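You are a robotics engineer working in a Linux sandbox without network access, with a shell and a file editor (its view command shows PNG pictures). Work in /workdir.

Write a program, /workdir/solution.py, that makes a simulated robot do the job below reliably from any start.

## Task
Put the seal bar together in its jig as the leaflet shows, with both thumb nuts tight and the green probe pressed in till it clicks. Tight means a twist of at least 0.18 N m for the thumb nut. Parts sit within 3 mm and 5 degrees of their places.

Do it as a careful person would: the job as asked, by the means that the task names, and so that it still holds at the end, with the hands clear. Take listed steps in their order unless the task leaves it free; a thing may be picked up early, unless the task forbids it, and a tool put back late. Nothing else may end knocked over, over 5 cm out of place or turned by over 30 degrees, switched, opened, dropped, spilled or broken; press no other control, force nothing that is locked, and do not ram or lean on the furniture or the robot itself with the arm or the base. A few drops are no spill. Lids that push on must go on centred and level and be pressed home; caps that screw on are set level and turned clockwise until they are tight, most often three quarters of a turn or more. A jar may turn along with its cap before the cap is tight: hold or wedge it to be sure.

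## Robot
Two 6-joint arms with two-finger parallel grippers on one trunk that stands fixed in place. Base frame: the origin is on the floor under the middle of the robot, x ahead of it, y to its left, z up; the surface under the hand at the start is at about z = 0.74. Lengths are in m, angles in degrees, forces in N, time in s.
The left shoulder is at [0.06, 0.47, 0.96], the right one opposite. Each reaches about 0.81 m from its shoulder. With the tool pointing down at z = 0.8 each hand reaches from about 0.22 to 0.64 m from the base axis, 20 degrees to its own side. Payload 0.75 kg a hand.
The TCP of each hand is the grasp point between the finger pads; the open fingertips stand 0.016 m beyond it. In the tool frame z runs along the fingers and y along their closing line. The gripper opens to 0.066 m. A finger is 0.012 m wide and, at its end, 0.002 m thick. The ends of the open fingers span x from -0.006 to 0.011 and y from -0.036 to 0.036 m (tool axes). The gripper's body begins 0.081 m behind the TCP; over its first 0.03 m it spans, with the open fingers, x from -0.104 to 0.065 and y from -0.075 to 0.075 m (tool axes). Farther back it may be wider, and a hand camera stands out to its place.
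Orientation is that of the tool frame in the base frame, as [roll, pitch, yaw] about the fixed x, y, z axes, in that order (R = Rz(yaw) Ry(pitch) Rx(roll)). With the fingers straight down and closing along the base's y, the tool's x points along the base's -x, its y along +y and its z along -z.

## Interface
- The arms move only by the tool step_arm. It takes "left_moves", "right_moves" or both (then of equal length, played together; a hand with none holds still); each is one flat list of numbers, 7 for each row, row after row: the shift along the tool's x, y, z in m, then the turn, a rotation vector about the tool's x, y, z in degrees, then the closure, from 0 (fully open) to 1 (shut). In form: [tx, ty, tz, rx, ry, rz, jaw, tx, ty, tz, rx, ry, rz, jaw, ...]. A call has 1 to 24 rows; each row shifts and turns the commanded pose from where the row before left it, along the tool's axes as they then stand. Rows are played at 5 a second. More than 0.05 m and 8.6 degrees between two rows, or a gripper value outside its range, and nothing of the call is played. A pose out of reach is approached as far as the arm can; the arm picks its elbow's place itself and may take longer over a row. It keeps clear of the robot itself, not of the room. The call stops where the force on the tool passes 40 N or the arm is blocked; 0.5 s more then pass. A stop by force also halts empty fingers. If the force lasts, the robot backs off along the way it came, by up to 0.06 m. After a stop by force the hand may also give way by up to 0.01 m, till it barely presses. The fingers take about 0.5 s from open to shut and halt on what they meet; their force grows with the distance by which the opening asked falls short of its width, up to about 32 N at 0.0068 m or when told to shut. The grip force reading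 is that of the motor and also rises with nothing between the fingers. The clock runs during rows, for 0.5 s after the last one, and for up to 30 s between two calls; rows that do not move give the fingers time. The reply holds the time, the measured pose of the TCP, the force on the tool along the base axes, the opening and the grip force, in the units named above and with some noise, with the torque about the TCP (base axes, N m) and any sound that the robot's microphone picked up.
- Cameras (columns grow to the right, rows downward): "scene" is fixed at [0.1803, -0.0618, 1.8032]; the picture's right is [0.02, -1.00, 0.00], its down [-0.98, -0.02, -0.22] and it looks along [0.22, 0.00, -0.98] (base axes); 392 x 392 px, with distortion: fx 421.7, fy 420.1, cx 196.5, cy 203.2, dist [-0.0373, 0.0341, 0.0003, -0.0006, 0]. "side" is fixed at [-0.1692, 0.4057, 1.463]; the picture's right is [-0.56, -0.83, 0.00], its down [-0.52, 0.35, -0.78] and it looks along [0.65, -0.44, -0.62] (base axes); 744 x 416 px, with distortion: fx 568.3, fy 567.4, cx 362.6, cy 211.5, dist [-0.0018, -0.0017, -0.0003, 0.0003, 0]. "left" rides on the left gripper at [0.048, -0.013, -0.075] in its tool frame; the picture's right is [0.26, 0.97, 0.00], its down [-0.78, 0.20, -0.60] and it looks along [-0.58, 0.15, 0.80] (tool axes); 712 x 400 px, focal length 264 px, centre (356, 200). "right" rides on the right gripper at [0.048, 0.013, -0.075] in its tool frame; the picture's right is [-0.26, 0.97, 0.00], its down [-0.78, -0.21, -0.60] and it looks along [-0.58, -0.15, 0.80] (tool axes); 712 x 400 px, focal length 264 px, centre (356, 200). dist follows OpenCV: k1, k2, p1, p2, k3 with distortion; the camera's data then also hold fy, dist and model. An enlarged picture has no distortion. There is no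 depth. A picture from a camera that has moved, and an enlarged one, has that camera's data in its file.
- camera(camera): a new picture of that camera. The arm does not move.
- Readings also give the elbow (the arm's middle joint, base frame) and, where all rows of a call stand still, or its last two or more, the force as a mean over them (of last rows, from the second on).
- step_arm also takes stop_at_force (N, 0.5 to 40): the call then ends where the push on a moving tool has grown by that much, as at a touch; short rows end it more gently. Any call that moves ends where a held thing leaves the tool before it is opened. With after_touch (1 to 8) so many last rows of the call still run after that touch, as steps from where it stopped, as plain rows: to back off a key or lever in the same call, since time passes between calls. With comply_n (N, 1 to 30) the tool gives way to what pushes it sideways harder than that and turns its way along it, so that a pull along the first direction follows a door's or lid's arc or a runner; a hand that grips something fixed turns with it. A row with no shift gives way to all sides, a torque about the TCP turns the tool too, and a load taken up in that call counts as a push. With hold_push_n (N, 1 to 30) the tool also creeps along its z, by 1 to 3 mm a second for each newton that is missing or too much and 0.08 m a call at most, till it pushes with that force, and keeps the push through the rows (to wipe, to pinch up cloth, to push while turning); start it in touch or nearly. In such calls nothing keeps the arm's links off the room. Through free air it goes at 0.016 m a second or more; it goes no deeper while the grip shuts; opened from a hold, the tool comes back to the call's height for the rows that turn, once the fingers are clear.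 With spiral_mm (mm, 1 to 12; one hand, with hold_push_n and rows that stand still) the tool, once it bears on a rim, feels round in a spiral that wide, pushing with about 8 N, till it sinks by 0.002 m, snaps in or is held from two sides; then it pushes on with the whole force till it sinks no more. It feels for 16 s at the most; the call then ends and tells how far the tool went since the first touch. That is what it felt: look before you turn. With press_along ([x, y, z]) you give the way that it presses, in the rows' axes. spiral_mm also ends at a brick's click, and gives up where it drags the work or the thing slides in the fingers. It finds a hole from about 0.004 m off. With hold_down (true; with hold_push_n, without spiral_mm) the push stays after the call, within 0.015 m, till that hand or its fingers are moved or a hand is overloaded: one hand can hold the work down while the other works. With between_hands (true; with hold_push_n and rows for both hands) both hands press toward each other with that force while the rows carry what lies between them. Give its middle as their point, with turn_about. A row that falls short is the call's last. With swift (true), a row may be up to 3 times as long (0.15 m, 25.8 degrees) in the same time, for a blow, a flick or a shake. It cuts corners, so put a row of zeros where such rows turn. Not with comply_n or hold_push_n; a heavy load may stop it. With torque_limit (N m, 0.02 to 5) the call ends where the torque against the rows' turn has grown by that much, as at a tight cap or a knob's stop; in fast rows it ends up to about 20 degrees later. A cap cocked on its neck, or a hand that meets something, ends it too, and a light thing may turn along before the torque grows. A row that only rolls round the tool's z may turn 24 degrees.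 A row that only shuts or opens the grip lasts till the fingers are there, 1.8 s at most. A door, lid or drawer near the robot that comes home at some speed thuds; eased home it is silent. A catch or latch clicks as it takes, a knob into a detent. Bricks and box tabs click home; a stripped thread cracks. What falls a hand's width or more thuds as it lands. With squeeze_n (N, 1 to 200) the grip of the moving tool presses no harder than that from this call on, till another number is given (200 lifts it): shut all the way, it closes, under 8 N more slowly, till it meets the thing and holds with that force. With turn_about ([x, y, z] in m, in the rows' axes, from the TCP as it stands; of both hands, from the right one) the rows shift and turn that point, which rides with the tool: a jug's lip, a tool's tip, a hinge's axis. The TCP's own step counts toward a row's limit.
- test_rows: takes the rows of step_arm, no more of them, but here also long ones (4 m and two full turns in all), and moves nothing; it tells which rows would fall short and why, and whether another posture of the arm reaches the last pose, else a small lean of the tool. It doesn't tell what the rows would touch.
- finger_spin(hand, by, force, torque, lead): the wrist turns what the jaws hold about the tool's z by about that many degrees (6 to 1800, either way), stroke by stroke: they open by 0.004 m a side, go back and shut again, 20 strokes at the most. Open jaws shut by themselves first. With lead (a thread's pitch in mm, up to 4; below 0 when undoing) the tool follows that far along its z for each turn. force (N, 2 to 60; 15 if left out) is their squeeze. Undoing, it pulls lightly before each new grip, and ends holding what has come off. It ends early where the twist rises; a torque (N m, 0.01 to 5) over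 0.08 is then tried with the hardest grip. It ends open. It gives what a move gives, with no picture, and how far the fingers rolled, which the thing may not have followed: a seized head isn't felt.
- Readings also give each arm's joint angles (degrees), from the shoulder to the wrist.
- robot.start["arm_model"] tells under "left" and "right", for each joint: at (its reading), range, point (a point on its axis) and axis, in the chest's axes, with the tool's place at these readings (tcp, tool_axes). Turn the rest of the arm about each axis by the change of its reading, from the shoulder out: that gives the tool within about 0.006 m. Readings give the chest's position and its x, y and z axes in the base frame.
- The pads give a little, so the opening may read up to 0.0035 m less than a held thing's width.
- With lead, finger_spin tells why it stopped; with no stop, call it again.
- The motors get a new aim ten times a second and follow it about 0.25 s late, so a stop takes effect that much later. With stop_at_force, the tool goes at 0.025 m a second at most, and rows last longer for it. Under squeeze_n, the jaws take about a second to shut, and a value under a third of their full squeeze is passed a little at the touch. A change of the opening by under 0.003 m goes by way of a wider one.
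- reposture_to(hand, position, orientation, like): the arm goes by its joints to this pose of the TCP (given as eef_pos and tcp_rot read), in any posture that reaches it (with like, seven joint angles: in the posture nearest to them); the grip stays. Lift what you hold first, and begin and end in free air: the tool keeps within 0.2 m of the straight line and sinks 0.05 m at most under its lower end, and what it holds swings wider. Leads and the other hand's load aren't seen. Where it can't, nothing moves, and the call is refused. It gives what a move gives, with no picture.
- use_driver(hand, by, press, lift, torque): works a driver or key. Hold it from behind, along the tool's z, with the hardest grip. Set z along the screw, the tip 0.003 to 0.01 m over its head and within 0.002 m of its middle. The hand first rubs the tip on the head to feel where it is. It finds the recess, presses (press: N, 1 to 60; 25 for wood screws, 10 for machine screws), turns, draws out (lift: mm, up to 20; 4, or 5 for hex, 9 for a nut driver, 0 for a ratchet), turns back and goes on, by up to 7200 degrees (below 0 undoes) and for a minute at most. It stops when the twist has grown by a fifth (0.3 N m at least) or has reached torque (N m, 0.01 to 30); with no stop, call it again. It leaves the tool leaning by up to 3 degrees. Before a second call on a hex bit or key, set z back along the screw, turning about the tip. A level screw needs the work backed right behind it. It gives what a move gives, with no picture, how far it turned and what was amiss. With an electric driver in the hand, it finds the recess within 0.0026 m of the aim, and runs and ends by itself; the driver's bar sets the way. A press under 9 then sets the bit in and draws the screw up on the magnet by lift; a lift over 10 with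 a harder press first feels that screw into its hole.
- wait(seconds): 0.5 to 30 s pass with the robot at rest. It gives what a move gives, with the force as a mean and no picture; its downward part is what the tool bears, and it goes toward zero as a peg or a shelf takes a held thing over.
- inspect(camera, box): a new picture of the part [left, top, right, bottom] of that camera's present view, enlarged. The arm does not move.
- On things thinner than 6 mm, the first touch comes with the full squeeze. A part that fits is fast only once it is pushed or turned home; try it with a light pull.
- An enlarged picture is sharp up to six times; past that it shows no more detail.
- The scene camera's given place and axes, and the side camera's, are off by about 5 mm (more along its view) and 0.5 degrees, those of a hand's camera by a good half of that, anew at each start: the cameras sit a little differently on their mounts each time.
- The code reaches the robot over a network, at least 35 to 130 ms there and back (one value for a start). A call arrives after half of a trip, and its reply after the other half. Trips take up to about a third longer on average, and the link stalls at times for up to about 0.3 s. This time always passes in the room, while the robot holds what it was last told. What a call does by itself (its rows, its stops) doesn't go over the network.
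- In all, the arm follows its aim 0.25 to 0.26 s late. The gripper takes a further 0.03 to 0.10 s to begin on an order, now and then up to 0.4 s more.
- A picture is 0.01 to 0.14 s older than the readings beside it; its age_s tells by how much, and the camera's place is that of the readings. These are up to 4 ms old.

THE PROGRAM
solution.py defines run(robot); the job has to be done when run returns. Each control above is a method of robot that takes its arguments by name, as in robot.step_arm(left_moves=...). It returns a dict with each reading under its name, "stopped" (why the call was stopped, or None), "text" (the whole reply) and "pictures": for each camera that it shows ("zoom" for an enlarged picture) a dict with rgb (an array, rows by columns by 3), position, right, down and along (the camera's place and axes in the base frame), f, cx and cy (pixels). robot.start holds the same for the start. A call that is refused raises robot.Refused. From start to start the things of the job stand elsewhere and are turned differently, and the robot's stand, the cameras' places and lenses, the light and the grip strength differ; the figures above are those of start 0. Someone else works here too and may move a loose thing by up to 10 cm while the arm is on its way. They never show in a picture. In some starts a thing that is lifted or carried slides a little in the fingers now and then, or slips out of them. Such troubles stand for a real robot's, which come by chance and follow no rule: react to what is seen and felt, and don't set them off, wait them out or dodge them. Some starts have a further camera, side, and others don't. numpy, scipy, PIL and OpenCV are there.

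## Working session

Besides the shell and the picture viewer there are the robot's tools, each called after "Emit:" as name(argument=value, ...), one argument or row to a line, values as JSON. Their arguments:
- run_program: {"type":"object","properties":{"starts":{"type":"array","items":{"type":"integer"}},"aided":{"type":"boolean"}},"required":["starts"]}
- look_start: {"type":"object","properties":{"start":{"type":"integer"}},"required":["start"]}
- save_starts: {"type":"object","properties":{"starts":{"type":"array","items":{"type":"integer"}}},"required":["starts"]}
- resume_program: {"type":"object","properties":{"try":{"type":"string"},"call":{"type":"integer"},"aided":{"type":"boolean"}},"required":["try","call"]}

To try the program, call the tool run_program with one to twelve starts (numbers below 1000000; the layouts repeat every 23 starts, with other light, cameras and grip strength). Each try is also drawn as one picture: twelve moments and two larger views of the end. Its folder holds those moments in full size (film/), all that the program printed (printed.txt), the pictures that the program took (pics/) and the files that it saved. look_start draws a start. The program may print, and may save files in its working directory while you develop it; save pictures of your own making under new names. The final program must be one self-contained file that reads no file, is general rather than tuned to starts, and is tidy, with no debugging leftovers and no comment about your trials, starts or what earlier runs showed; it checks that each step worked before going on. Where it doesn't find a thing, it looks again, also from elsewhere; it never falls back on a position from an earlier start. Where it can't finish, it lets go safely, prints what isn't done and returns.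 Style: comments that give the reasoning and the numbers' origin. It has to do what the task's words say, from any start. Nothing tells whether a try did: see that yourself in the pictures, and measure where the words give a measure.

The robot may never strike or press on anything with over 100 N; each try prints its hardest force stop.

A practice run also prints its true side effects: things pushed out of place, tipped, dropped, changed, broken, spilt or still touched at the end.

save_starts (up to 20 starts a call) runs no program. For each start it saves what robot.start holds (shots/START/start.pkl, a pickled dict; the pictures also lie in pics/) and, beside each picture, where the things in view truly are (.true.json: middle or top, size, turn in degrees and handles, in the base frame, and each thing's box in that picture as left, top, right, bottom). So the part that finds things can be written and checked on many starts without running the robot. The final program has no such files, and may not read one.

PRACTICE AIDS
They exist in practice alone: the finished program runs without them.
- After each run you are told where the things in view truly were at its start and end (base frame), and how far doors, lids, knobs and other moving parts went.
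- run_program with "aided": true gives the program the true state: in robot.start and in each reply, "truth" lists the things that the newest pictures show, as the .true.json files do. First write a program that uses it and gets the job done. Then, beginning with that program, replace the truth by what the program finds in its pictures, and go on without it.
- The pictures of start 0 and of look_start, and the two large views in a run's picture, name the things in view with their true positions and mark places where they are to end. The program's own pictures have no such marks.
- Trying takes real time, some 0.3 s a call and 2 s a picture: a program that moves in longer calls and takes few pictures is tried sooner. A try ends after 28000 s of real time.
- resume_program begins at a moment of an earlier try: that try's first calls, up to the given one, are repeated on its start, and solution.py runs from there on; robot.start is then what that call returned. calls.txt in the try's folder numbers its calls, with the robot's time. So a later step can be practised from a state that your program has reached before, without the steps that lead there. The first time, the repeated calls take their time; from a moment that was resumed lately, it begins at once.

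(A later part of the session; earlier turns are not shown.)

```bash
cd /workdir
cat > src/k0.py <<'EOF'
import numpy as np, pickle, time
from scipy.spatial.transform import Rotation as Rot
def Ry(a):
    c,s=np.cos(a),np.sin(a); return np.array([[c,0,s],[0,1,0],[-s,0,c]])
def Rz(a):
    c,s=np.cos(a),np.sin(a); return np.array([[c,-s,0],[s,c,0],[0,0,1]])
def Rx(a):
    c,s=np.cos(a),np.sin(a); return np.array([[1,0,0],[0,c,-s],[0,s,c]])
rad=np.radians; deg=np.degrees
def unit(v): v=np.asarray(v,float); return v/np.linalg.norm(v)
UP=np.hypot(.06,.3); OFF=np.arctan2(.06,.3)
def sh(s): return np.array([.06,-.47*s,.96])
def fk(q,s):
    A=Rz(s*q[0]); B=A@Ry(q[1]+q[2])
    R=B@Rz(s*q[3])@Ry(q[4])@Rz(s*q[5])
    return sh(s)+A@Ry(q[1])@[.06,0,.3]+B@[0,0,.3]+R@[0,0,.2],R
def ik(p,R,s):
    w=p-.2*R[:,2]-sh(s); d=np.linalg.norm(w)
    a=np.arctan2(w[1],w[0]); c=(d*d-UP**2-.09)/(2*UP*.3)
    b=np.arccos(np.clip(c,-1,1))
    q2=np.arctan2(np.hypot(w[0],w[1]),w[2])-np.arctan2(.3*np.sin(b),UP+.3*np.cos(b))-OFF
    q4=b+OFF
    M=(Rz(a)@Ry(q2+q4)).T@R
    q6=np.arccos(np.clip(M[2,2],-1,1)); q5=np.arctan2(M[1,2],M[0,2]); q7=np.arctan2(M[2,1],-M[2,0])
    return np.array([s*a,q2,q4,s*q5,q6,s*q7]),d
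def lean(az,tilt,roll=0):
    "tool leaning by tilt toward azimuth az; roll 0 = camera underneath"
    return Rz(rad(az))@Ry(rad(180-tilt))@Rz(rad(roll))
LOG=[]
class Arm:
    def __init__(s,robot,name):
        s.robot=robot; s.name=name; s.s=1 if name=='right' else -1; s.r=robot.start; s.jaw=0
        s.cp,s.cR=s.pose()
    def pose(s):
        return np.array(s.r[s.name+'_eef_pos']),Rot.from_euler('xyz',s.r[s.name+'_tcp_rot'],degrees=True).as_matrix()
    def play(s,poses,**kw):
        for i in range(0,len(poses),24):
            rows=[]
            for p,R in poses[i:i+24]:
                rows+=list(s.cR.T@(p-s.cp))+list(deg(Rot.from_matrix(s.cR.T@R).as_rotvec()))+[s.jaw]
                s.cp,s.cR=p,R
            s.r=s.robot.step_arm(**{s.name+'_moves':[float(x) for x in rows]},**kw)
            LOG.append((s.name,s.cp,s.cR,s.r))
            if s.r['stopped'] or 'short' in s.r['text']: print('STOP',s.r['stopped'],[l for l in s.r['text'].split('\n') if 'short' in l])
            if s.r['stopped']: break
        return s.r
    def goq(s,q1,step=.03,still=1):
        q0,_=ik(s.cp,s.cR,s.s)
        n=2
        while True:
            P=[fk(q0+(q1-q0)*t,s.s) for t in np.linspace(0,1,n)]
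            if all(np.linalg.norm(a[0]-b[0])<step and Rot.from_matrix(a[1].T@b[1]).magnitude()<rad(7) for a,b in zip(P,P[1:])): break
            n+=1
        return s.play(P[1:]+[P[-1]]*still)
    def go(s,p,R,step=.03,still=1,**kw):
        p=np.array(p,float); rv=Rot.from_matrix(s.cR.T@R).as_rotvec()
        n=int(max(np.linalg.norm(p-s.cp)/step,deg(np.linalg.norm(rv))/7))+1
        P=[(s.cp+(p-s.cp)*t,s.cR@Rot.from_rotvec(rv*t).as_matrix()) for t in np.linspace(0,1,n+1)[1:]]
        return s.play(P+[P[-1]]*still,**kw)
def zoom_at(robot,cam,pic,X,scale):
    "enlarge round the world point X; pic is a current plain picture of that camera"
    d=np.array(X)-pic['position']; z=d@pic['along']
    u=pic['cx']+pic['f']*(d@pic['right'])/z; v=pic['cy']+pic['f']*(d@pic['down'])/z
    h,w=pic['rgb'].shape[:2]; a,b=w/scale/2,h/scale/2
    u=np.clip(u,a,w-a); v=np.clip(v,b,h-b)
    return robot.inspect(camera=cam,box=[float(u-a),float(v-b),float(u+a),float(v+b)])['pictures']['zoom']
EOF
cat > src/x1.py <<'EOF'
def run(robot):
    L=Arm(robot,'left'); R=Arm(robot,'right')
    bar=np.array([.475,.05,.77])
    R.go([.35,-.35,1.0],lean(0,0))
    for i,(dp,az,t,roll) in enumerate([((-.03,0,.11),0,0,0),((-.03,.0,.10),-45,30,0),((-.06,0,.10),0,20,0),((-.0,.03,.10),-90,30,0),((-.0,.03,.10),-90,10,0),((-.0,-.02,.10),-90,35,0),((-.03,0,.10),-45,10,0),((-.03,0,.10),-45,10,-60),((-.03,0,.10),-45,10,-120),((0,0,.10),-90,35,-180),((0,0,.10),-90,15,-180)]):
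        p=bar+dp; q,d=ik(p,lean(az,t,roll),-1)
        print(i,deg(q).round(0),d)
        if d>.598 or abs(q[5])>rad(170): continue
        L.goq(q,still=3)
        pic=robot.camera(camera='left')['pictures']['left']
        zoom_at(robot,'left',pic,bar,2)
    L.go(L.cp+[0,0,.08],L.cR)
    L.goq(ik(np.array([.35,.4,1.0]),lean(0,0),-1)[0])
    for cam in ('scene','side'):
        pic=robot.camera(camera=cam)['pictures'][cam]
        for X in (bar+[0,.05,0],bar-[0,.05,0],bar+[0.02,.29,0],[.363,.286,.75],[.594,-.333,.745],[.512,-.133,.75],[.42,-.22,.75]):
            zoom_at(robot,cam,pic,X,6)
    pickle.dump(LOG,open('log.pkl','wb'))
EOF
cat src/k0.py src/x1.py > solution.py; python3 -c "
exec(open('src/k0.py').read())
import pickle
for s in range(0,20,4):
  d=pickle.load(open(f'shots/{s}/start.pkl','rb'))
  for n,sg in(('left',-1),('right',1)):
    m=d['arm_model'][n]; q=rad(np.delete(m['at'],2)); p,R=fk(q,sg)
    print((p-m['tcp']-np.array(d['chest position'])).round(4),(p-d[n+'_eef_pos']).round(4),deg(ik(p,R,sg)[0]-q).round(3))
"
```

```text
[ 0.0004 -0.0003 -0.0003] [ 0.0003 -0.0002 -0.0005] [ 0. -0.  0.  0.  0.  0.]
[ 0.0003  0.0003 -0.0002] [ 0.0001  0.0004 -0.0004] [ 0.  0.  0. -0. -0.  0.]
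[ 0.0003 -0.0003 -0.0004] [ 0.0003 -0.0002 -0.0004] [ 0. -0. -0.  0.  0.  0.]
[ 0.0002  0.0003 -0.0003] [-0.0001  0.0001 -0.0003] [ 0. -0.  0. -0. -0.  0.]
[ 0.0001 -0.0002 -0.0004] [ 0.0001 -0.0006 -0.0004] [ 0. -0.  0.  0. -0.  0.]
[ 0.0003  0.0005 -0.0003] [ 0.0002  0.0002 -0.0004] [ 0.  0.  0.  0. -0.  0.]
[ 0.0001 -0.0003 -0.    ] [ 0.0002 -0.0003 -0.0003] [ 0.  0.  0.  0. -0. -0.]
[ 0.0001  0.0002 -0.0003] [ 0.0001  0.0004 -0.0005] [-0. -0.  0. -0.  0.  0.]
[ 0.0002 -0.     -0.0003] [ 0.0006 -0.0002 -0.0005] [-0.  0.  0. -0.  0.  0.]
[ 0.      0.0004 -0.0004] [-0.0001  0.0002 -0.0005] [ 0. -0.  0. -0. -0.  0.]
```

Emit:
run_program(
  starts=[16],
)

```text
start 16: the program ran to its end; ended at 42 s after 52 calls; force stops 0; side effects: none; picture: runs/004_start16/film.png
truly, at the start (base frame, m): cartridge heater middle [0.469, 0.34, 0.76], turned -90.0 degrees; cartridge heater middle [0.523, 0.34, 0.76], turned -90.0 degrees; heater clamp middle [0.363, 0.286, 0.748], turned -100.0 degrees; insulating plate middle [0.594, -0.333, 0.745], turned -141.0 degrees; thumb nut middle [0.369, -0.054, 0.749], turned 130.0 degrees; thumb nut middle [0.552, -0.191, 0.749], turned -13.0 degrees; temperature probe middle [0.512, -0.133, 0.749], turned 73.0 degrees; seal bar middle [0.475, 0.05, 0.778], turned -90.0 degrees; leaflet middle [0.754, 0.082, 0.873], turned -101.0 degrees; parts bin middle [0.775, 0.51, 0.802], turned -87.0 degrees
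truly, at the end (base frame, m): cartridge heater middle [0.469, 0.34, 0.76], turned -90.0 degrees; cartridge heater middle [0.523, 0.34, 0.76], turned -90.0 degrees; heater clamp middle [0.363, 0.286, 0.748], turned -100.0 degrees; insulating plate middle [0.594, -0.333, 0.745], turned -141.0 degrees; thumb nut middle [0.369, -0.054, 0.749], turned 130.0 degrees; thumb nut middle [0.552, -0.191, 0.749], turned -13.0 degrees; temperature probe middle [0.512, -0.133, 0.749], turned 73.0 degrees; seal bar middle [0.475, 0.05, 0.778], turned -90.0 degrees
0 [47. 51. 43. -0. 86. 47.] 0.582258533642917
1 [48. 31. 87. -3. 32.  5.] 0.4771832915062367
2 [ 56.  37.  74. -19.  59.  64.] 0.5178119400897031
3 [ 35.  38.  76.  31.  53. -71.] 0.513077075558595
4 [ 41.  45.  58.   8.  71. -52.] 0.5566711822750657
5 [ 38.  43.  68.  35.  52. -70.] 0.5324341025965674
6 [48. 42. 63. -1. 65.  3.] 0.5456502982804566
7 [48. 42. 63. -1. 65. 63.] 0.5456502982804566
8 [ 48.  42.  63.  -1.  65. 123.] 0.5456502982804566
9 [ 36.  40.  73.  37.  51. 107.] 0.5204562278411322
10 [ 42.  47.  54.  12.  69. 128.] 0.5643315255028467
```

```bash
cd /workdir; cat > mont.py <<'EOF'
import sys
from PIL import Image,ImageDraw
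import os
def mont(files,out,cols=2,scale=1.0):
    ims=[Image.open(f).convert('RGB') if isinstance(f,str) else Image.fromarray(f) for f in files]
    ims=[i.resize((int(i.width*scale),int(i.height*scale)),Image.LANCZOS) if scale!=1 else i for i in ims]
    w=max(i.width for i in ims);h=max(i.height for i in ims)
    M=Image.new('RGB',(w*cols,h*((len(ims)+cols-1)//cols)))
    for k,(i,f) in enumerate(zip(ims,files)):
        if isinstance(f,str): ImageDraw.Draw(i).text((3,3),os.path.basename(f),fill='red')
        M.paste(i,((k%cols)*w,(k//cols)*h))
    M.save(out)
if __name__=='__main__':
    mont(sys.argv[4:],sys.argv[1],int(sys.argv[2]),float(sys.argv[3]))
EOF
d=runs/004_start16; ls $d $d/pics | grep -v json | tr '\n' ' '; python3 mont.py v/a.png 2 1 $d/pics/{003_left,004_zoom,006_left,007_zoom,012_left,013_zoom,030_left,031_zoom}.png
```

```text
runs/004_start16: calls.txt film film.png log.pkl pics printed.txt solution.py  runs/004_start16/pics: 000_left.png 000_right.png 000_scene.png 000_side.png 004_left.png 005_zoom.png 007_left.png 008_zoom.png 011_left.png 012_zoom.png 014_left.png 015_zoom.png 018_left.png 019_zoom.png 021_left.png 022_zoom.png 025_left.png 026_zoom.png 028_left.png 029_zoom.png 032_left.png 033_zoom.png 035_left.png 036_zoom.png 038_left.png 039_zoom.png 043_scene.png 044_zoom.png 045_zoom.png 046_zoom.png 047_zoom.png 048_zoom.png 049_zoom.png 050_zoom.png 051_side.png 052_zoom.png 053_zoom.png 054_zoom.png 055_zoom.png 056_zoom.png 057_zoom.png 058_zoom.png Traceback (most recent call last):
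  File "/workdir/mont.py", line 14, in <module>
    mont(sys.argv[4:],sys.argv[1],int(sys.argv[2]),float(sys.argv[3]))
    ~~~~^^^^^^^^^^^^^^^^^^^^^^^^^^^^^^^^^^^^^^^^^^^^^^^^^^^^^^^^^^^^^^
  File "/workdir/mont.py", line 5, in mont
    ims=[Image.open(f).convert('RGB') if isinstance(f,str) else Image.fromarray(f) for f in files]
         ~~~~~~~~~~^^^
    fp = builtins.open(filename, "rb")
FileNotFoundError: [Errno 2] No such file or directory: 'runs/004_start16/pics/003_left.png'
```

```bash
cd /workdir; d=runs/004_start16; python3 mont.py v/a.png 2 1 $d/pics/{004_left,005_zoom,007_left,008_zoom,014_left,015_zoom,035_left,036_zoom}.png;  python3 mont.py v/b.png 4 1 $d/pics/04[3-9]_*.png $d/pics/050_zoom.png
```

```text
(no output)
```

View /workdir/v/a.png

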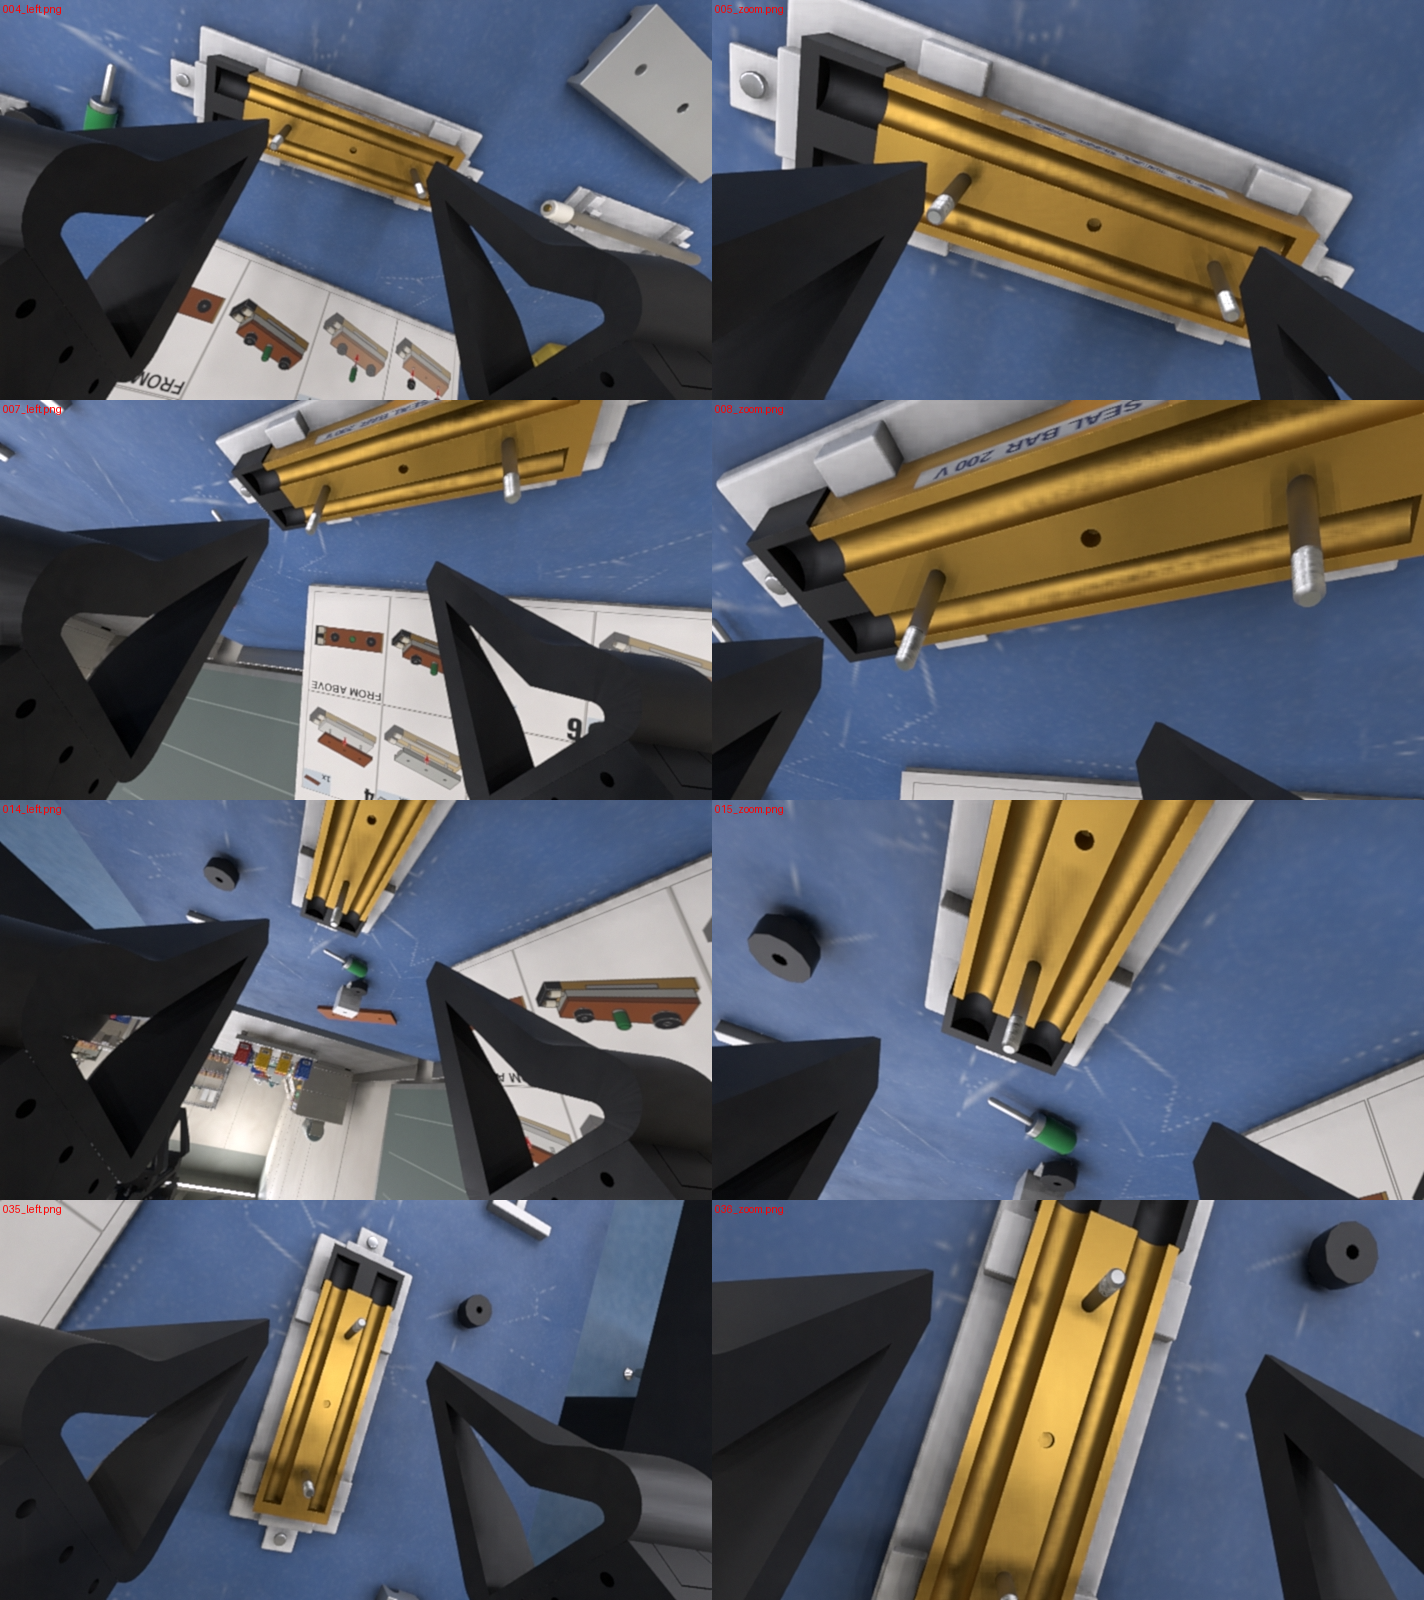

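View /workdir/v/b.png

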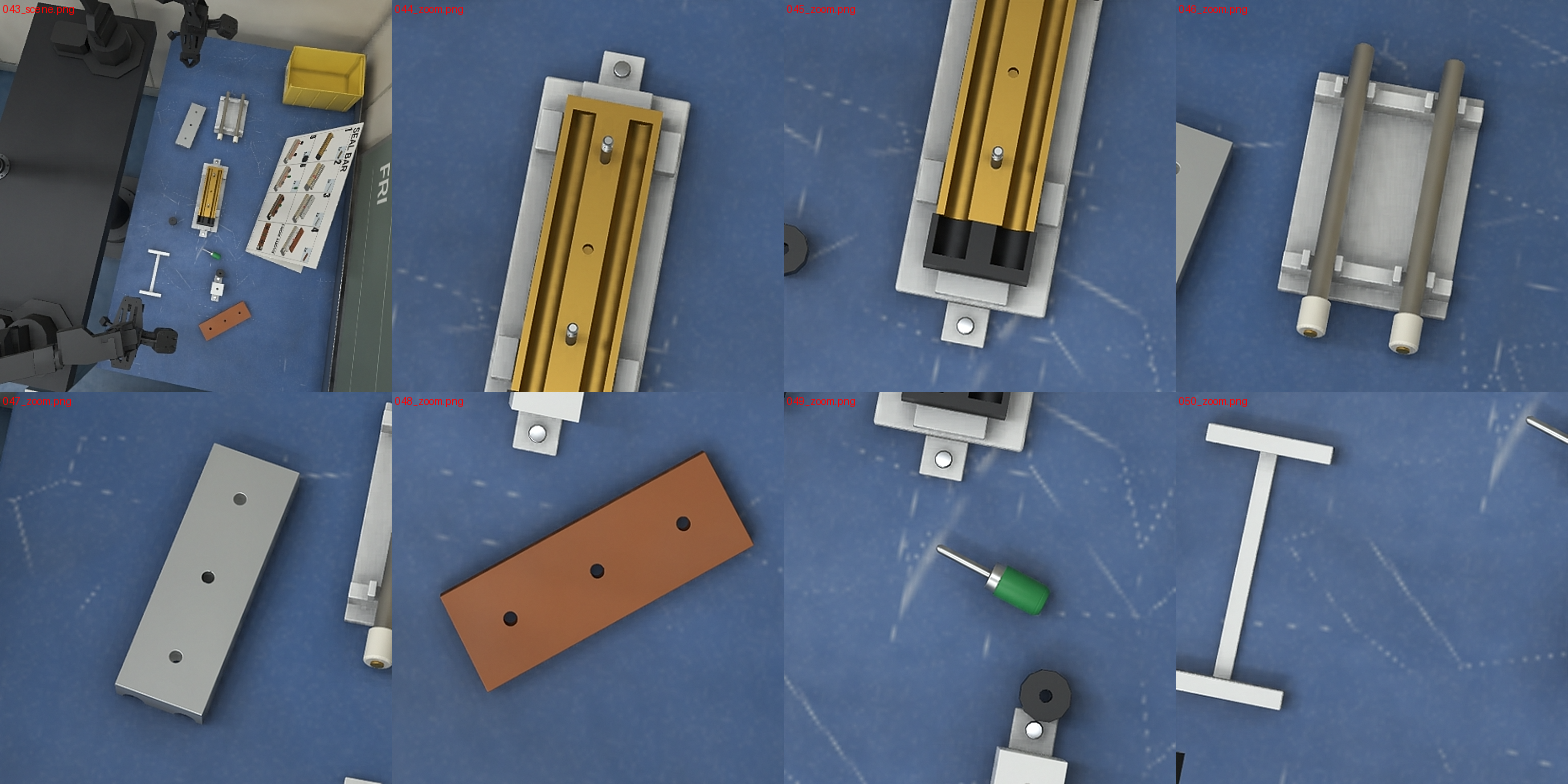

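```bash
cd /workdir; cat > dev.py <<'EOF'
import json,numpy as np,cv2,glob,os,pickle
from PIL import Image
from scipy.spatial.transform import Rotation as Rot
from mont import mont
np.set_printoptions(suppress=True,linewidth=200,precision=4)
def load(path):
    j=json.load(open(path[:-4]+'.json')); d={k:(np.array(v) if isinstance(v,list) else v) for k,v in j.items()}
    d['rgb']=np.array(Image.open(path).convert('RGB')); d['path']=path; return d
def M(p): 
    u,_,vt=np.linalg.svd(np.array([p['right'],p['down'],p['along']])); return u@vt
def back(p,u,v,z):
    d=M(p).T@[(u+.5-p['cx'])/p['f'],(v+.5-p['cy'])/p['f'],1]
    return p['position']+d*(z-p['position'][2])/d[2]
def last(): return sorted(glob.glob('runs/*'))[-1]
EOF
python3 - <<'EOF'
from dev import *
d='runs/004_start16/pics/'
p=load(d+'044_zoom.png');q=load(d+'045_zoom.png')
o=back(p,588-392,248.5,.768)
print(o)
for n,pp,u,v,z in [('c1',p,569-392,95,.768),('c2',p,662-392,110,.768),('g1',p,575-392,110,.768),('g2',p,596-392,114,.768),('g3',p,631-392,120,.768),('g4',p,652-392,123,.768),('stud',p,607-392,142,.807),('stud',p,572-392,329,.807),
  ('jig',p,546-392,76,.748),('jig',p,691-392,101,.748),('bolt',p,621-392,70,.748),('b1',q,936-784,214,.768),('b2',q,1034-784,231,.768),('k1',q,924-784,253,.768),('k2',q,1029-784,271,.768),('jig',q,895-784,288,.748),('jig',q,1046-784,316,.748),('bolt',q,965-784,325,.748)]:
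    print(n,(back(pp,u,v,z)-o)*1000)
p=load(d+'046_zoom.png')
for n,u,v,z in [('h1',1366,44,.761),('h2',1457,60,.761),('h1',1311,333,.76),('h2',1404,349,.76),('h1c',1316,298,.76),('rack',1320,72,.744),('rack',1484,99,.744),('rack',1278,289,.744),('rack',1444,318,.744)]:
    print(n,(back(p,u-1176,v,z)-o)*1000)
p=load(d+'050_zoom.png')
for n,u,v,z in [('H',1208,423,.75),('H',1334,447,.75),('H',1331,461,.75),('H',1283,692,.75),('H',1280,706,.75),('H',1261,452,.748),('H',1276,455,.748)]:
    print(n,(back(p,u-1176,v-392,z)-o)*1000)
EOF
d=runs/004_start16; python3 mont.py v/a.png 2 1 $d/pics/05[2-8]_zoom.png
```

```text
[0.4807 0.0715 0.768 ]
c1 [-26.1805  84.3415   0.    ]
c2 [26.3755 85.5121  0.    ]
g1 [-21.3187  76.4291   0.    ]
g2 [-9.393  76.3474  0.    ]
g3 [10.3964 76.5901  0.    ]
g4 [22.1995 77.0763  0.    ]
stud [-0.5672 50.7688 39.    ]
stud [ -0.5835 -53.0473  39.    ]
jig [-41.5152  98.9074 -20.    ]
jig [ 42.1755  99.8119 -20.    ]
bolt [ -0.1585 110.4016 -20.    ]
b1 [-27.1176 -85.7592   0.    ]
b2 [ 26.9363 -84.965    0.    ]
k1 [ -29.5344 -107.9717    0.    ]
k2 [  28.1593 -106.9735    0.    ]
jig [ -42.072  -127.4981  -20.    ]
jig [  42.3063 -127.1367  -20.    ]
bolt [  -0.4787 -140.3176  -20.    ]
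h1 [ -4.6865 368.5332  -7.    ]
h2 [ 49.7769 368.5193  -7.    ]
h1 [ -5.1173 185.9845  -8.    ]
h2 [ 49.0689 186.4568  -8.    ]
h1c [ -6.0085 207.457   -8.    ]
rack [-28.6575 354.9094 -24.    ]
rack [ 70.4801 356.1094 -24.    ]
rack [-28.9073 215.2777 -24.    ]
rack [ 69.5877 215.8062 -24.    ]
H [-165.648  -223.4192  -18.    ]
H [ -95.4504 -223.2618  -18.    ]
H [ -95.5393 -230.96    -18.    ]
H [ -96.1896 -355.1843  -18.    ]
H [ -96.2758 -362.5654  -18.    ]
H [-134.2033 -233.318   -20.    ]
H [-125.8293 -233.3723  -20.    ]
```

View /workdir/v/a.png

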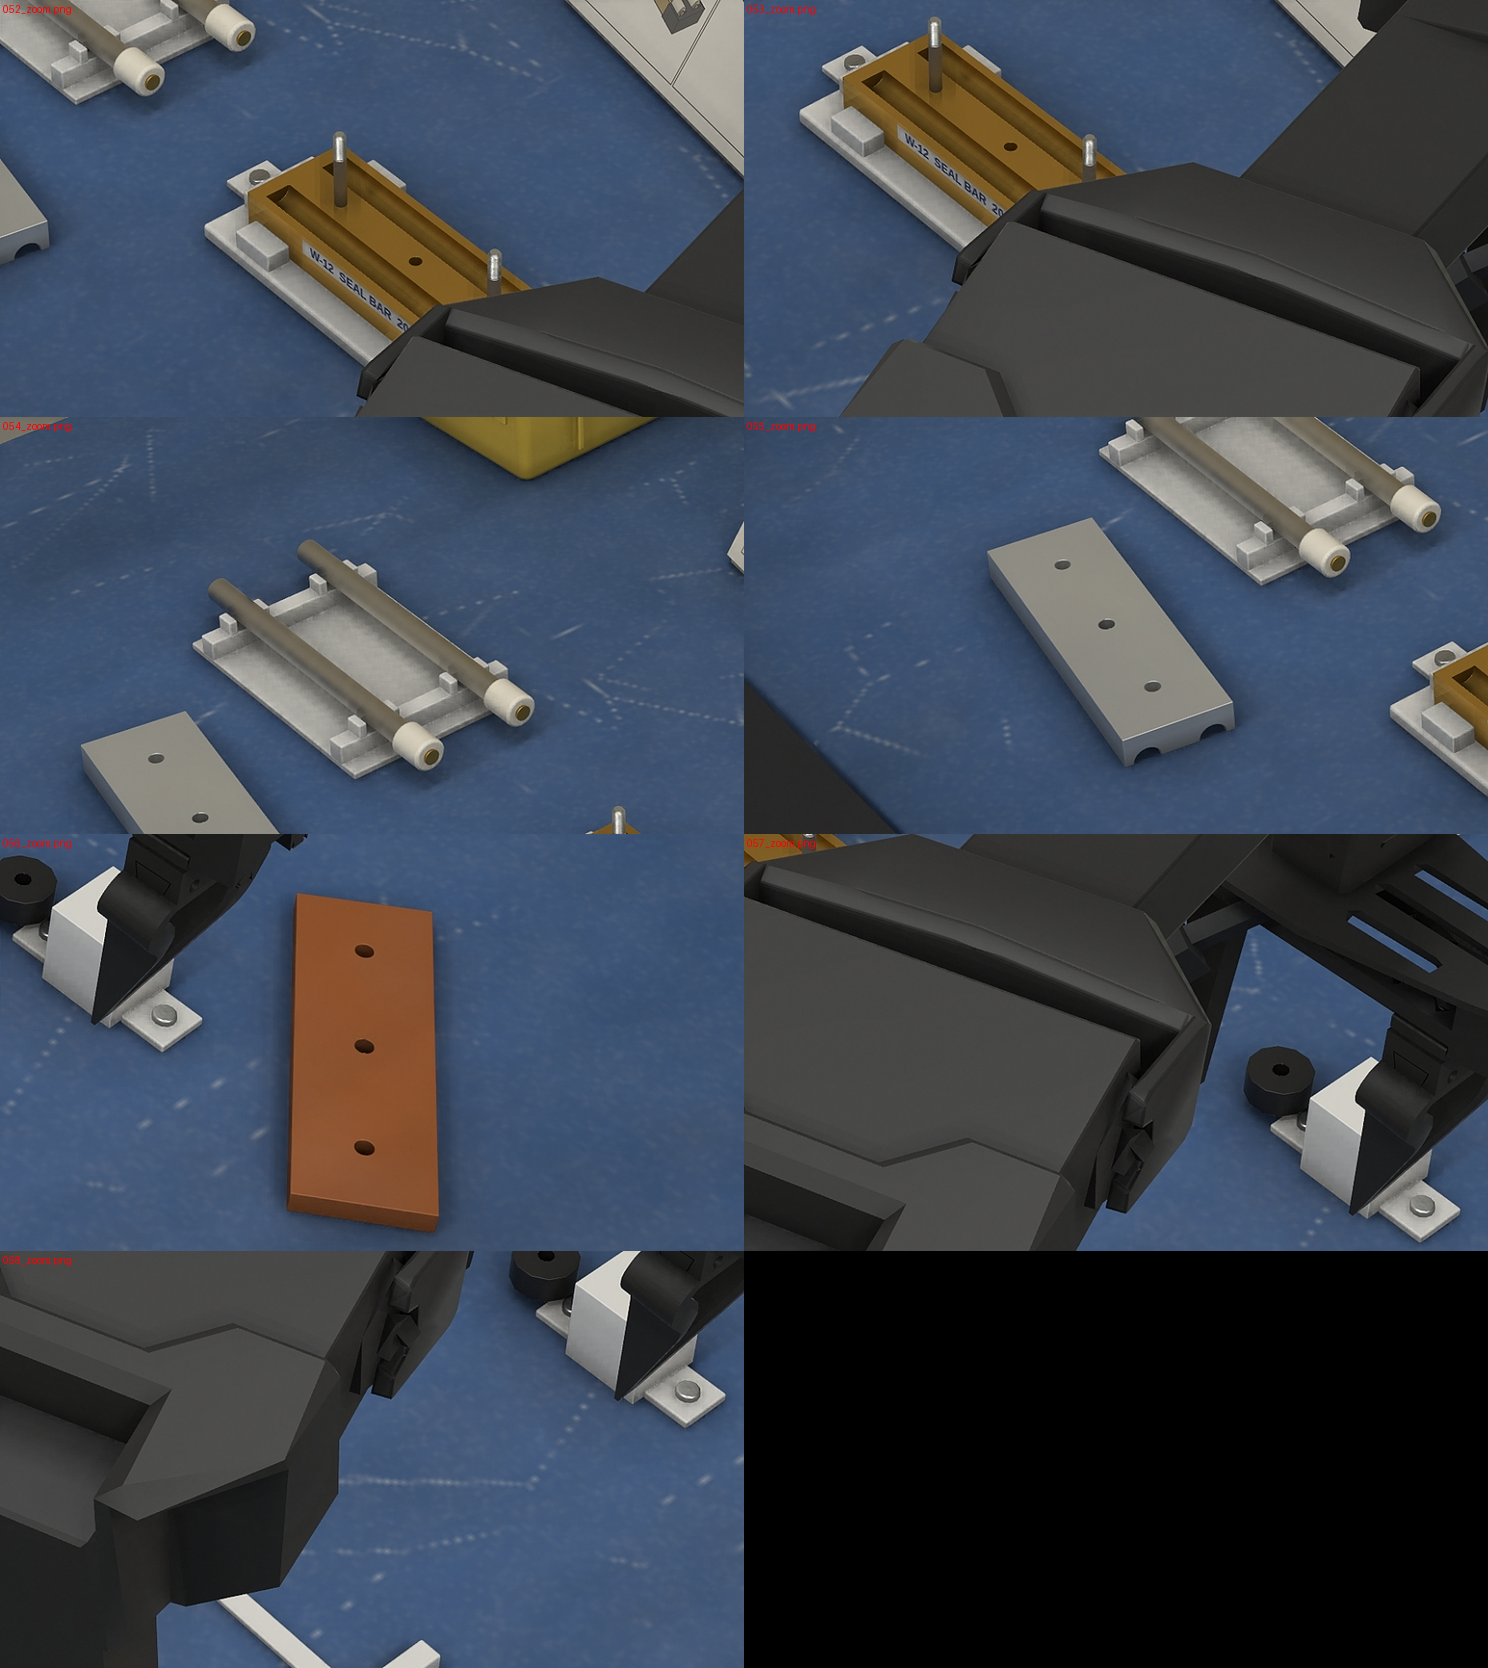

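```bash
cd /workdir; cat > g1.py <<'EOF'
from dev import *
from scipy.optimize import least_squares
from scipy.ndimage import map_coordinates,gaussian_filter
G0=dict(w=27,h=28,y1=85,y0=-85,g=16,r=6.2,ye=76.5,s=52,sr=3,sh=67,hr=3,kw=29,kh=28,y2=-113,kr=9,ky=-109,jw=42,jy1=100,jy0=-128,jh=8,st=62)
def model(G,cam):
    "returns points, tangents (mm, origin centre hole on the table)"
    g=type('G',(),G); P=[];T=[];N=[]
    def line(a,b,n,name):
        a=np.array(a,float);b=np.array(b,float)
        for t in (np.arange(n)+.5)/n: P.append(a+(b-a)*(.04+.92*t));T.append((b-a)/np.linalg.norm(b-a));N.append(name)
    for s in(-1,1):
        line([s*g.w,g.y0,g.h],[s*g.w,g.y1,g.h],30,'side')
        for e in(-1,1):
            line([s*g.g+e*g.r,g.y0,g.h],[s*g.g+e*g.r,g.ye,g.h],20,'groove')
            line([s*g.g+e*g.kr,g.y0,g.kh],[s*g.g+e*g.kr,g.ky,g.kh],4,'kgroove')
        line([s*g.g-g.r,g.ye,g.h],[s*g.g+g.r,g.ye,g.h],5,'gend')
        line([s*g.g-g.kr,g.ky,g.kh],[s*g.g+g.kr,g.ky,g.kh],5,'kgend')
        line([s*g.kw,g.y0,g.kh],[s*g.kw,g.y2,g.kh],8,'kside')
        c=np.array([0,s*g.s,0.]); d=cam-c; n=np.array([-d[1],d[0],0])/np.hypot(d[0],d[1])
        for e in(-1,1): line(c+e*n*g.sr+[0,0,g.h+3],c+e*n*g.sr+[0,0,62],12,'stud')
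    line([-g.w,g.y1,g.h],[g.w,g.y1,g.h],14,'end')
    line([-g.kw,g.y2,g.kh],[g.kw,g.y2,g.kh],14,'kend')
    line([-7,g.y0,g.h],[7,g.y0,g.h],6,'y0')
    for a in np.arange(16)*np.pi/8: P.append([g.hr*np.cos(a),g.hr*np.sin(a),g.h]);T.append([-np.sin(a),np.cos(a),0]);N.append('hole')
    return np.array(P),np.array(T),np.array(N)
def proj(p,pos,R,X):
    c=(X-pos)@R.T; return np.c_[p['cx']-.5+p['f']*c[:,0]/c[:,2],p['cy']-.5+p['f']*c[:,1]/c[:,2]]
def draw(p,uv,col=(255,0,0),im=None):
    im=p['rgb'].copy() if im is None else im
    for u in uv:
        if abs(u).max()<5000: cv2.circle(im,tuple(np.round(u*16).astype(int)),16,col,-1,cv2.LINE_AA,4)
    return im
if __name__=='__main__':
    O=np.array([.475,.064,.74])
    ims=[]
    for f in sorted(glob.glob('runs/004_start16/pics/0[0-3][0-9]_left.png'))[1:]:
        p=load(f); pos=(p['position']-O)*1000
        P,T,N=model(G0,pos); ims.append(draw(p,proj(p,pos,M(p),P))[:300,130:560])
    mont(ims,'v/a.png',3)
EOF
python3 g1.py
```

```text
(no output)
```

View /workdir/v/a.png

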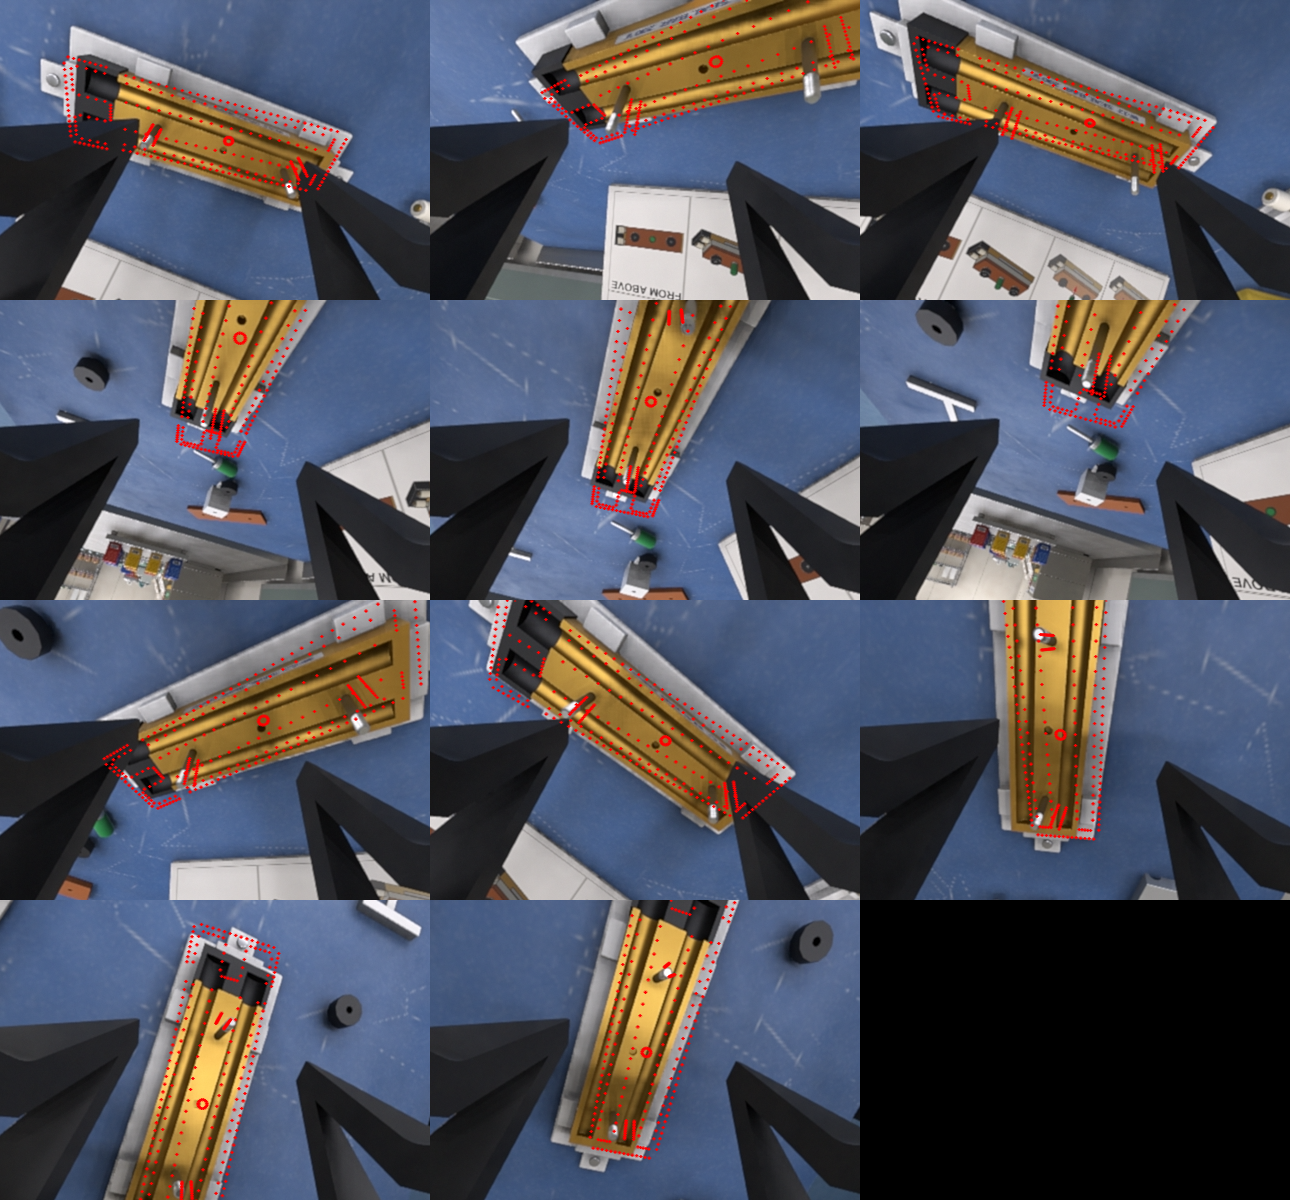

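```bash
cd /workdir; python3 - <<'EOF'
from dev import *
out={}
for s in range(20):
    d=pickle.load(open(f'shots/{s}/start.pkl','rb'))
    if s==0: print({k:v for k,v in d['pictures']['scene'].items() if k!='rgb'})
    for c,p in d['pictures'].items():
        im=p['rgb'].astype(float)+8
        a=np.log(im[...,0]/im[...,2]); b=np.log(im[...,1]/np.sqrt(im[...,0]*im[...,2])); l=np.log(im.mean(2))
        m=(a<-.3)&(l>np.log(50))
        t=np.array([np.median(x[m]) for x in(a,b,l)])
        out.setdefault(('table',c),[]).append(t)
        for th in json.load(open(f'shots/{s}/pics/000_{c}.true.json'))['things']:
            x0,y0,x1,y1=th['box']; n=th['name']
            if n not in('heater clamp','insulating plate','thumb nut','seal bar','temperature probe'): continue
            A,B,L=[x[y0:y1+1,x0:x1+1] for x in(a,b,l)]
            k={'heater clamp':(A>t[0]+.4)&(L>t[2]+.1),'insulating plate':(A>.5)&(B<.02),'thumb nut':(L<t[2]-.2)&(A>t[0]+.3),'seal bar':(A>.6)&(B>.05),'temperature probe':B>.25}[n]
            if k.sum()>6:
                v=np.array([np.median(x[k]) for x in(A,B,L)]); out.setdefault((n,c),[]).append(np.r_[v,v-t])
for k in sorted(out):
    v=np.array(out[k]); print(k,len(v),' '.join('%.2f..%.2f'%(a,b) for a,b in zip(v.min(0),v.max(0))))
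EOF
```

```text
{'position': array([ 0.1803, -0.0618,  1.8032]), 'right': array([ 0.0198, -0.9998,  0.    ]), 'down': array([-0.9756, -0.0194, -0.2187]), 'along': array([ 0.2187,  0.0043, -0.9758]), 'f': 421.7, 'cx': 196.5, 'cy': 203.2, 'fy': 420.1, 'dist': array([-0.0373,  0.0341,  0.0003, -0.0006,  0.    ]), 'model': 'radial', 'age_s': 0.102}Traceback (most recent call last):
  File "<stdin>", line 13, in <module>
KeyError: 'box'
```

```bash
cd /workdir; python3 - <<'EOF'
from dev import *
out={}
for s in range(20):
    d=pickle.load(open(f'shots/{s}/start.pkl','rb'))
    for c,p in d['pictures'].items():
        im=p['rgb'].astype(float)+8
        a=np.log(im[...,0]/im[...,2]); b=np.log(im[...,1]/np.sqrt(im[...,0]*im[...,2])); l=np.log(im.mean(2))
        m=(a<-.3)&(l>np.log(50))
        t=np.array([np.median(x[m]) for x in(a,b,l)])
        c2='hand' if c in('left','right') else c
        out.setdefault(('table',c2),[]).append(t)
        for th in json.load(open(f'shots/{s}/pics/000_{c}.true.json'))['things']:
            if 'box' not in th: continue
            x0,y0,x1,y1=th['box']; n=th['name']
            if n not in('heater clamp','insulating plate','thumb nut','seal bar','temperature probe'): continue
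            A,B,L=[x[y0:y1+1,x0:x1+1] for x in(a,b,l)]
            k={'heater clamp':(A>t[0]+.4)&(L>t[2]+.1),'insulating plate':(A>.5)&(B<.02),'thumb nut':(L<t[2]-.2)&(A>t[0]+.3),'seal bar':(A>.6)&(B>.05),'temperature probe':B>.25}[n]
            if k.sum()>6:
                v=np.array([np.median(x[k]) for x in(A,B,L)]); out.setdefault((n,c2),[]).append(np.r_[v,v-t])
for k in sorted(out):
    v=np.array(out[k]); print(k,len(v),' '.join('%.2f..%.2f'%(a,b) for a,b in zip(v.min(0),v.max(0))))
EOF
```

```text
('heater clamp', 'hand') 36 -0.06..0.22 -0.01..0.05 4.91..5.49 0.50..0.58 0.03..0.05 0.32..0.89
('heater clamp', 'scene') 20 -0.02..0.20 -0.01..0.04 4.86..5.55 0.46..0.56 0.02..0.04 0.32..0.83
('heater clamp', 'side') 20 -0.04..0.24 -0.00..0.04 4.89..5.36 0.48..0.61 0.03..0.05 0.33..0.67
('insulating plate', 'hand') 28 0.74..1.04 -0.04..0.01 4.45..4.99 1.22..1.43 -0.02..0.02 -0.09..0.19
('insulating plate', 'scene') 20 0.66..0.95 -0.06..-0.00 4.49..4.97 1.16..1.34 -0.02..0.01 0.01..0.14
('insulating plate', 'side') 20 0.82..1.04 -0.05..0.01 4.56..4.90 1.25..1.51 -0.01..0.01 -0.01..0.15
('seal bar', 'hand') 35 0.81..1.12 0.18..0.28 4.45..4.99 1.25..1.50 0.20..0.29 -0.14..0.32
('seal bar', 'scene') 20 0.82..1.07 0.22..0.28 4.61..5.13 1.28..1.46 0.24..0.29 0.04..0.41
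('seal bar', 'side') 19 0.72..1.19 0.11..0.28 3.52..4.91 1.12..1.63 0.13..0.28 -1.14..0.22
('table', 'hand') 40 -0.61..-0.35 -0.04..0.01 4.39..4.91
('table', 'scene') 20 -0.55..-0.33 -0.04..0.01 4.39..4.83
('table', 'side') 20 -0.63..-0.35 -0.05..0.01 4.46..4.81
('temperature probe', 'hand') 25 -0.59..-0.13 0.44..0.69 3.56..4.75 -0.11..0.31 0.46..0.72 -0.99..0.00
('temperature probe', 'scene') 20 -0.40..-0.11 0.46..0.58 4.27..4.79 0.11..0.30 0.46..0.60 -0.27..-0.02
('temperature probe', 'side') 20 -0.44..-0.13 0.41..0.59 4.25..4.74 0.14..0.36 0.42..0.60 -0.39..-0.02
('thumb nut', 'hand') 43 -0.16..0.18 -0.03..0.03 3.43..4.54 0.34..0.56 -0.01..0.03 -1.29..-0.37
('thumb nut', 'scene') 39 -0.11..0.19 -0.03..0.04 3.91..4.44 0.41..0.53 0.00..0.03 -0.69..-0.24
('thumb nut', 'side') 39 -0.14..0.13 -0.04..0.02 3.81..4.31 0.45..0.56 0.00..0.03 -0.78..-0.25
```

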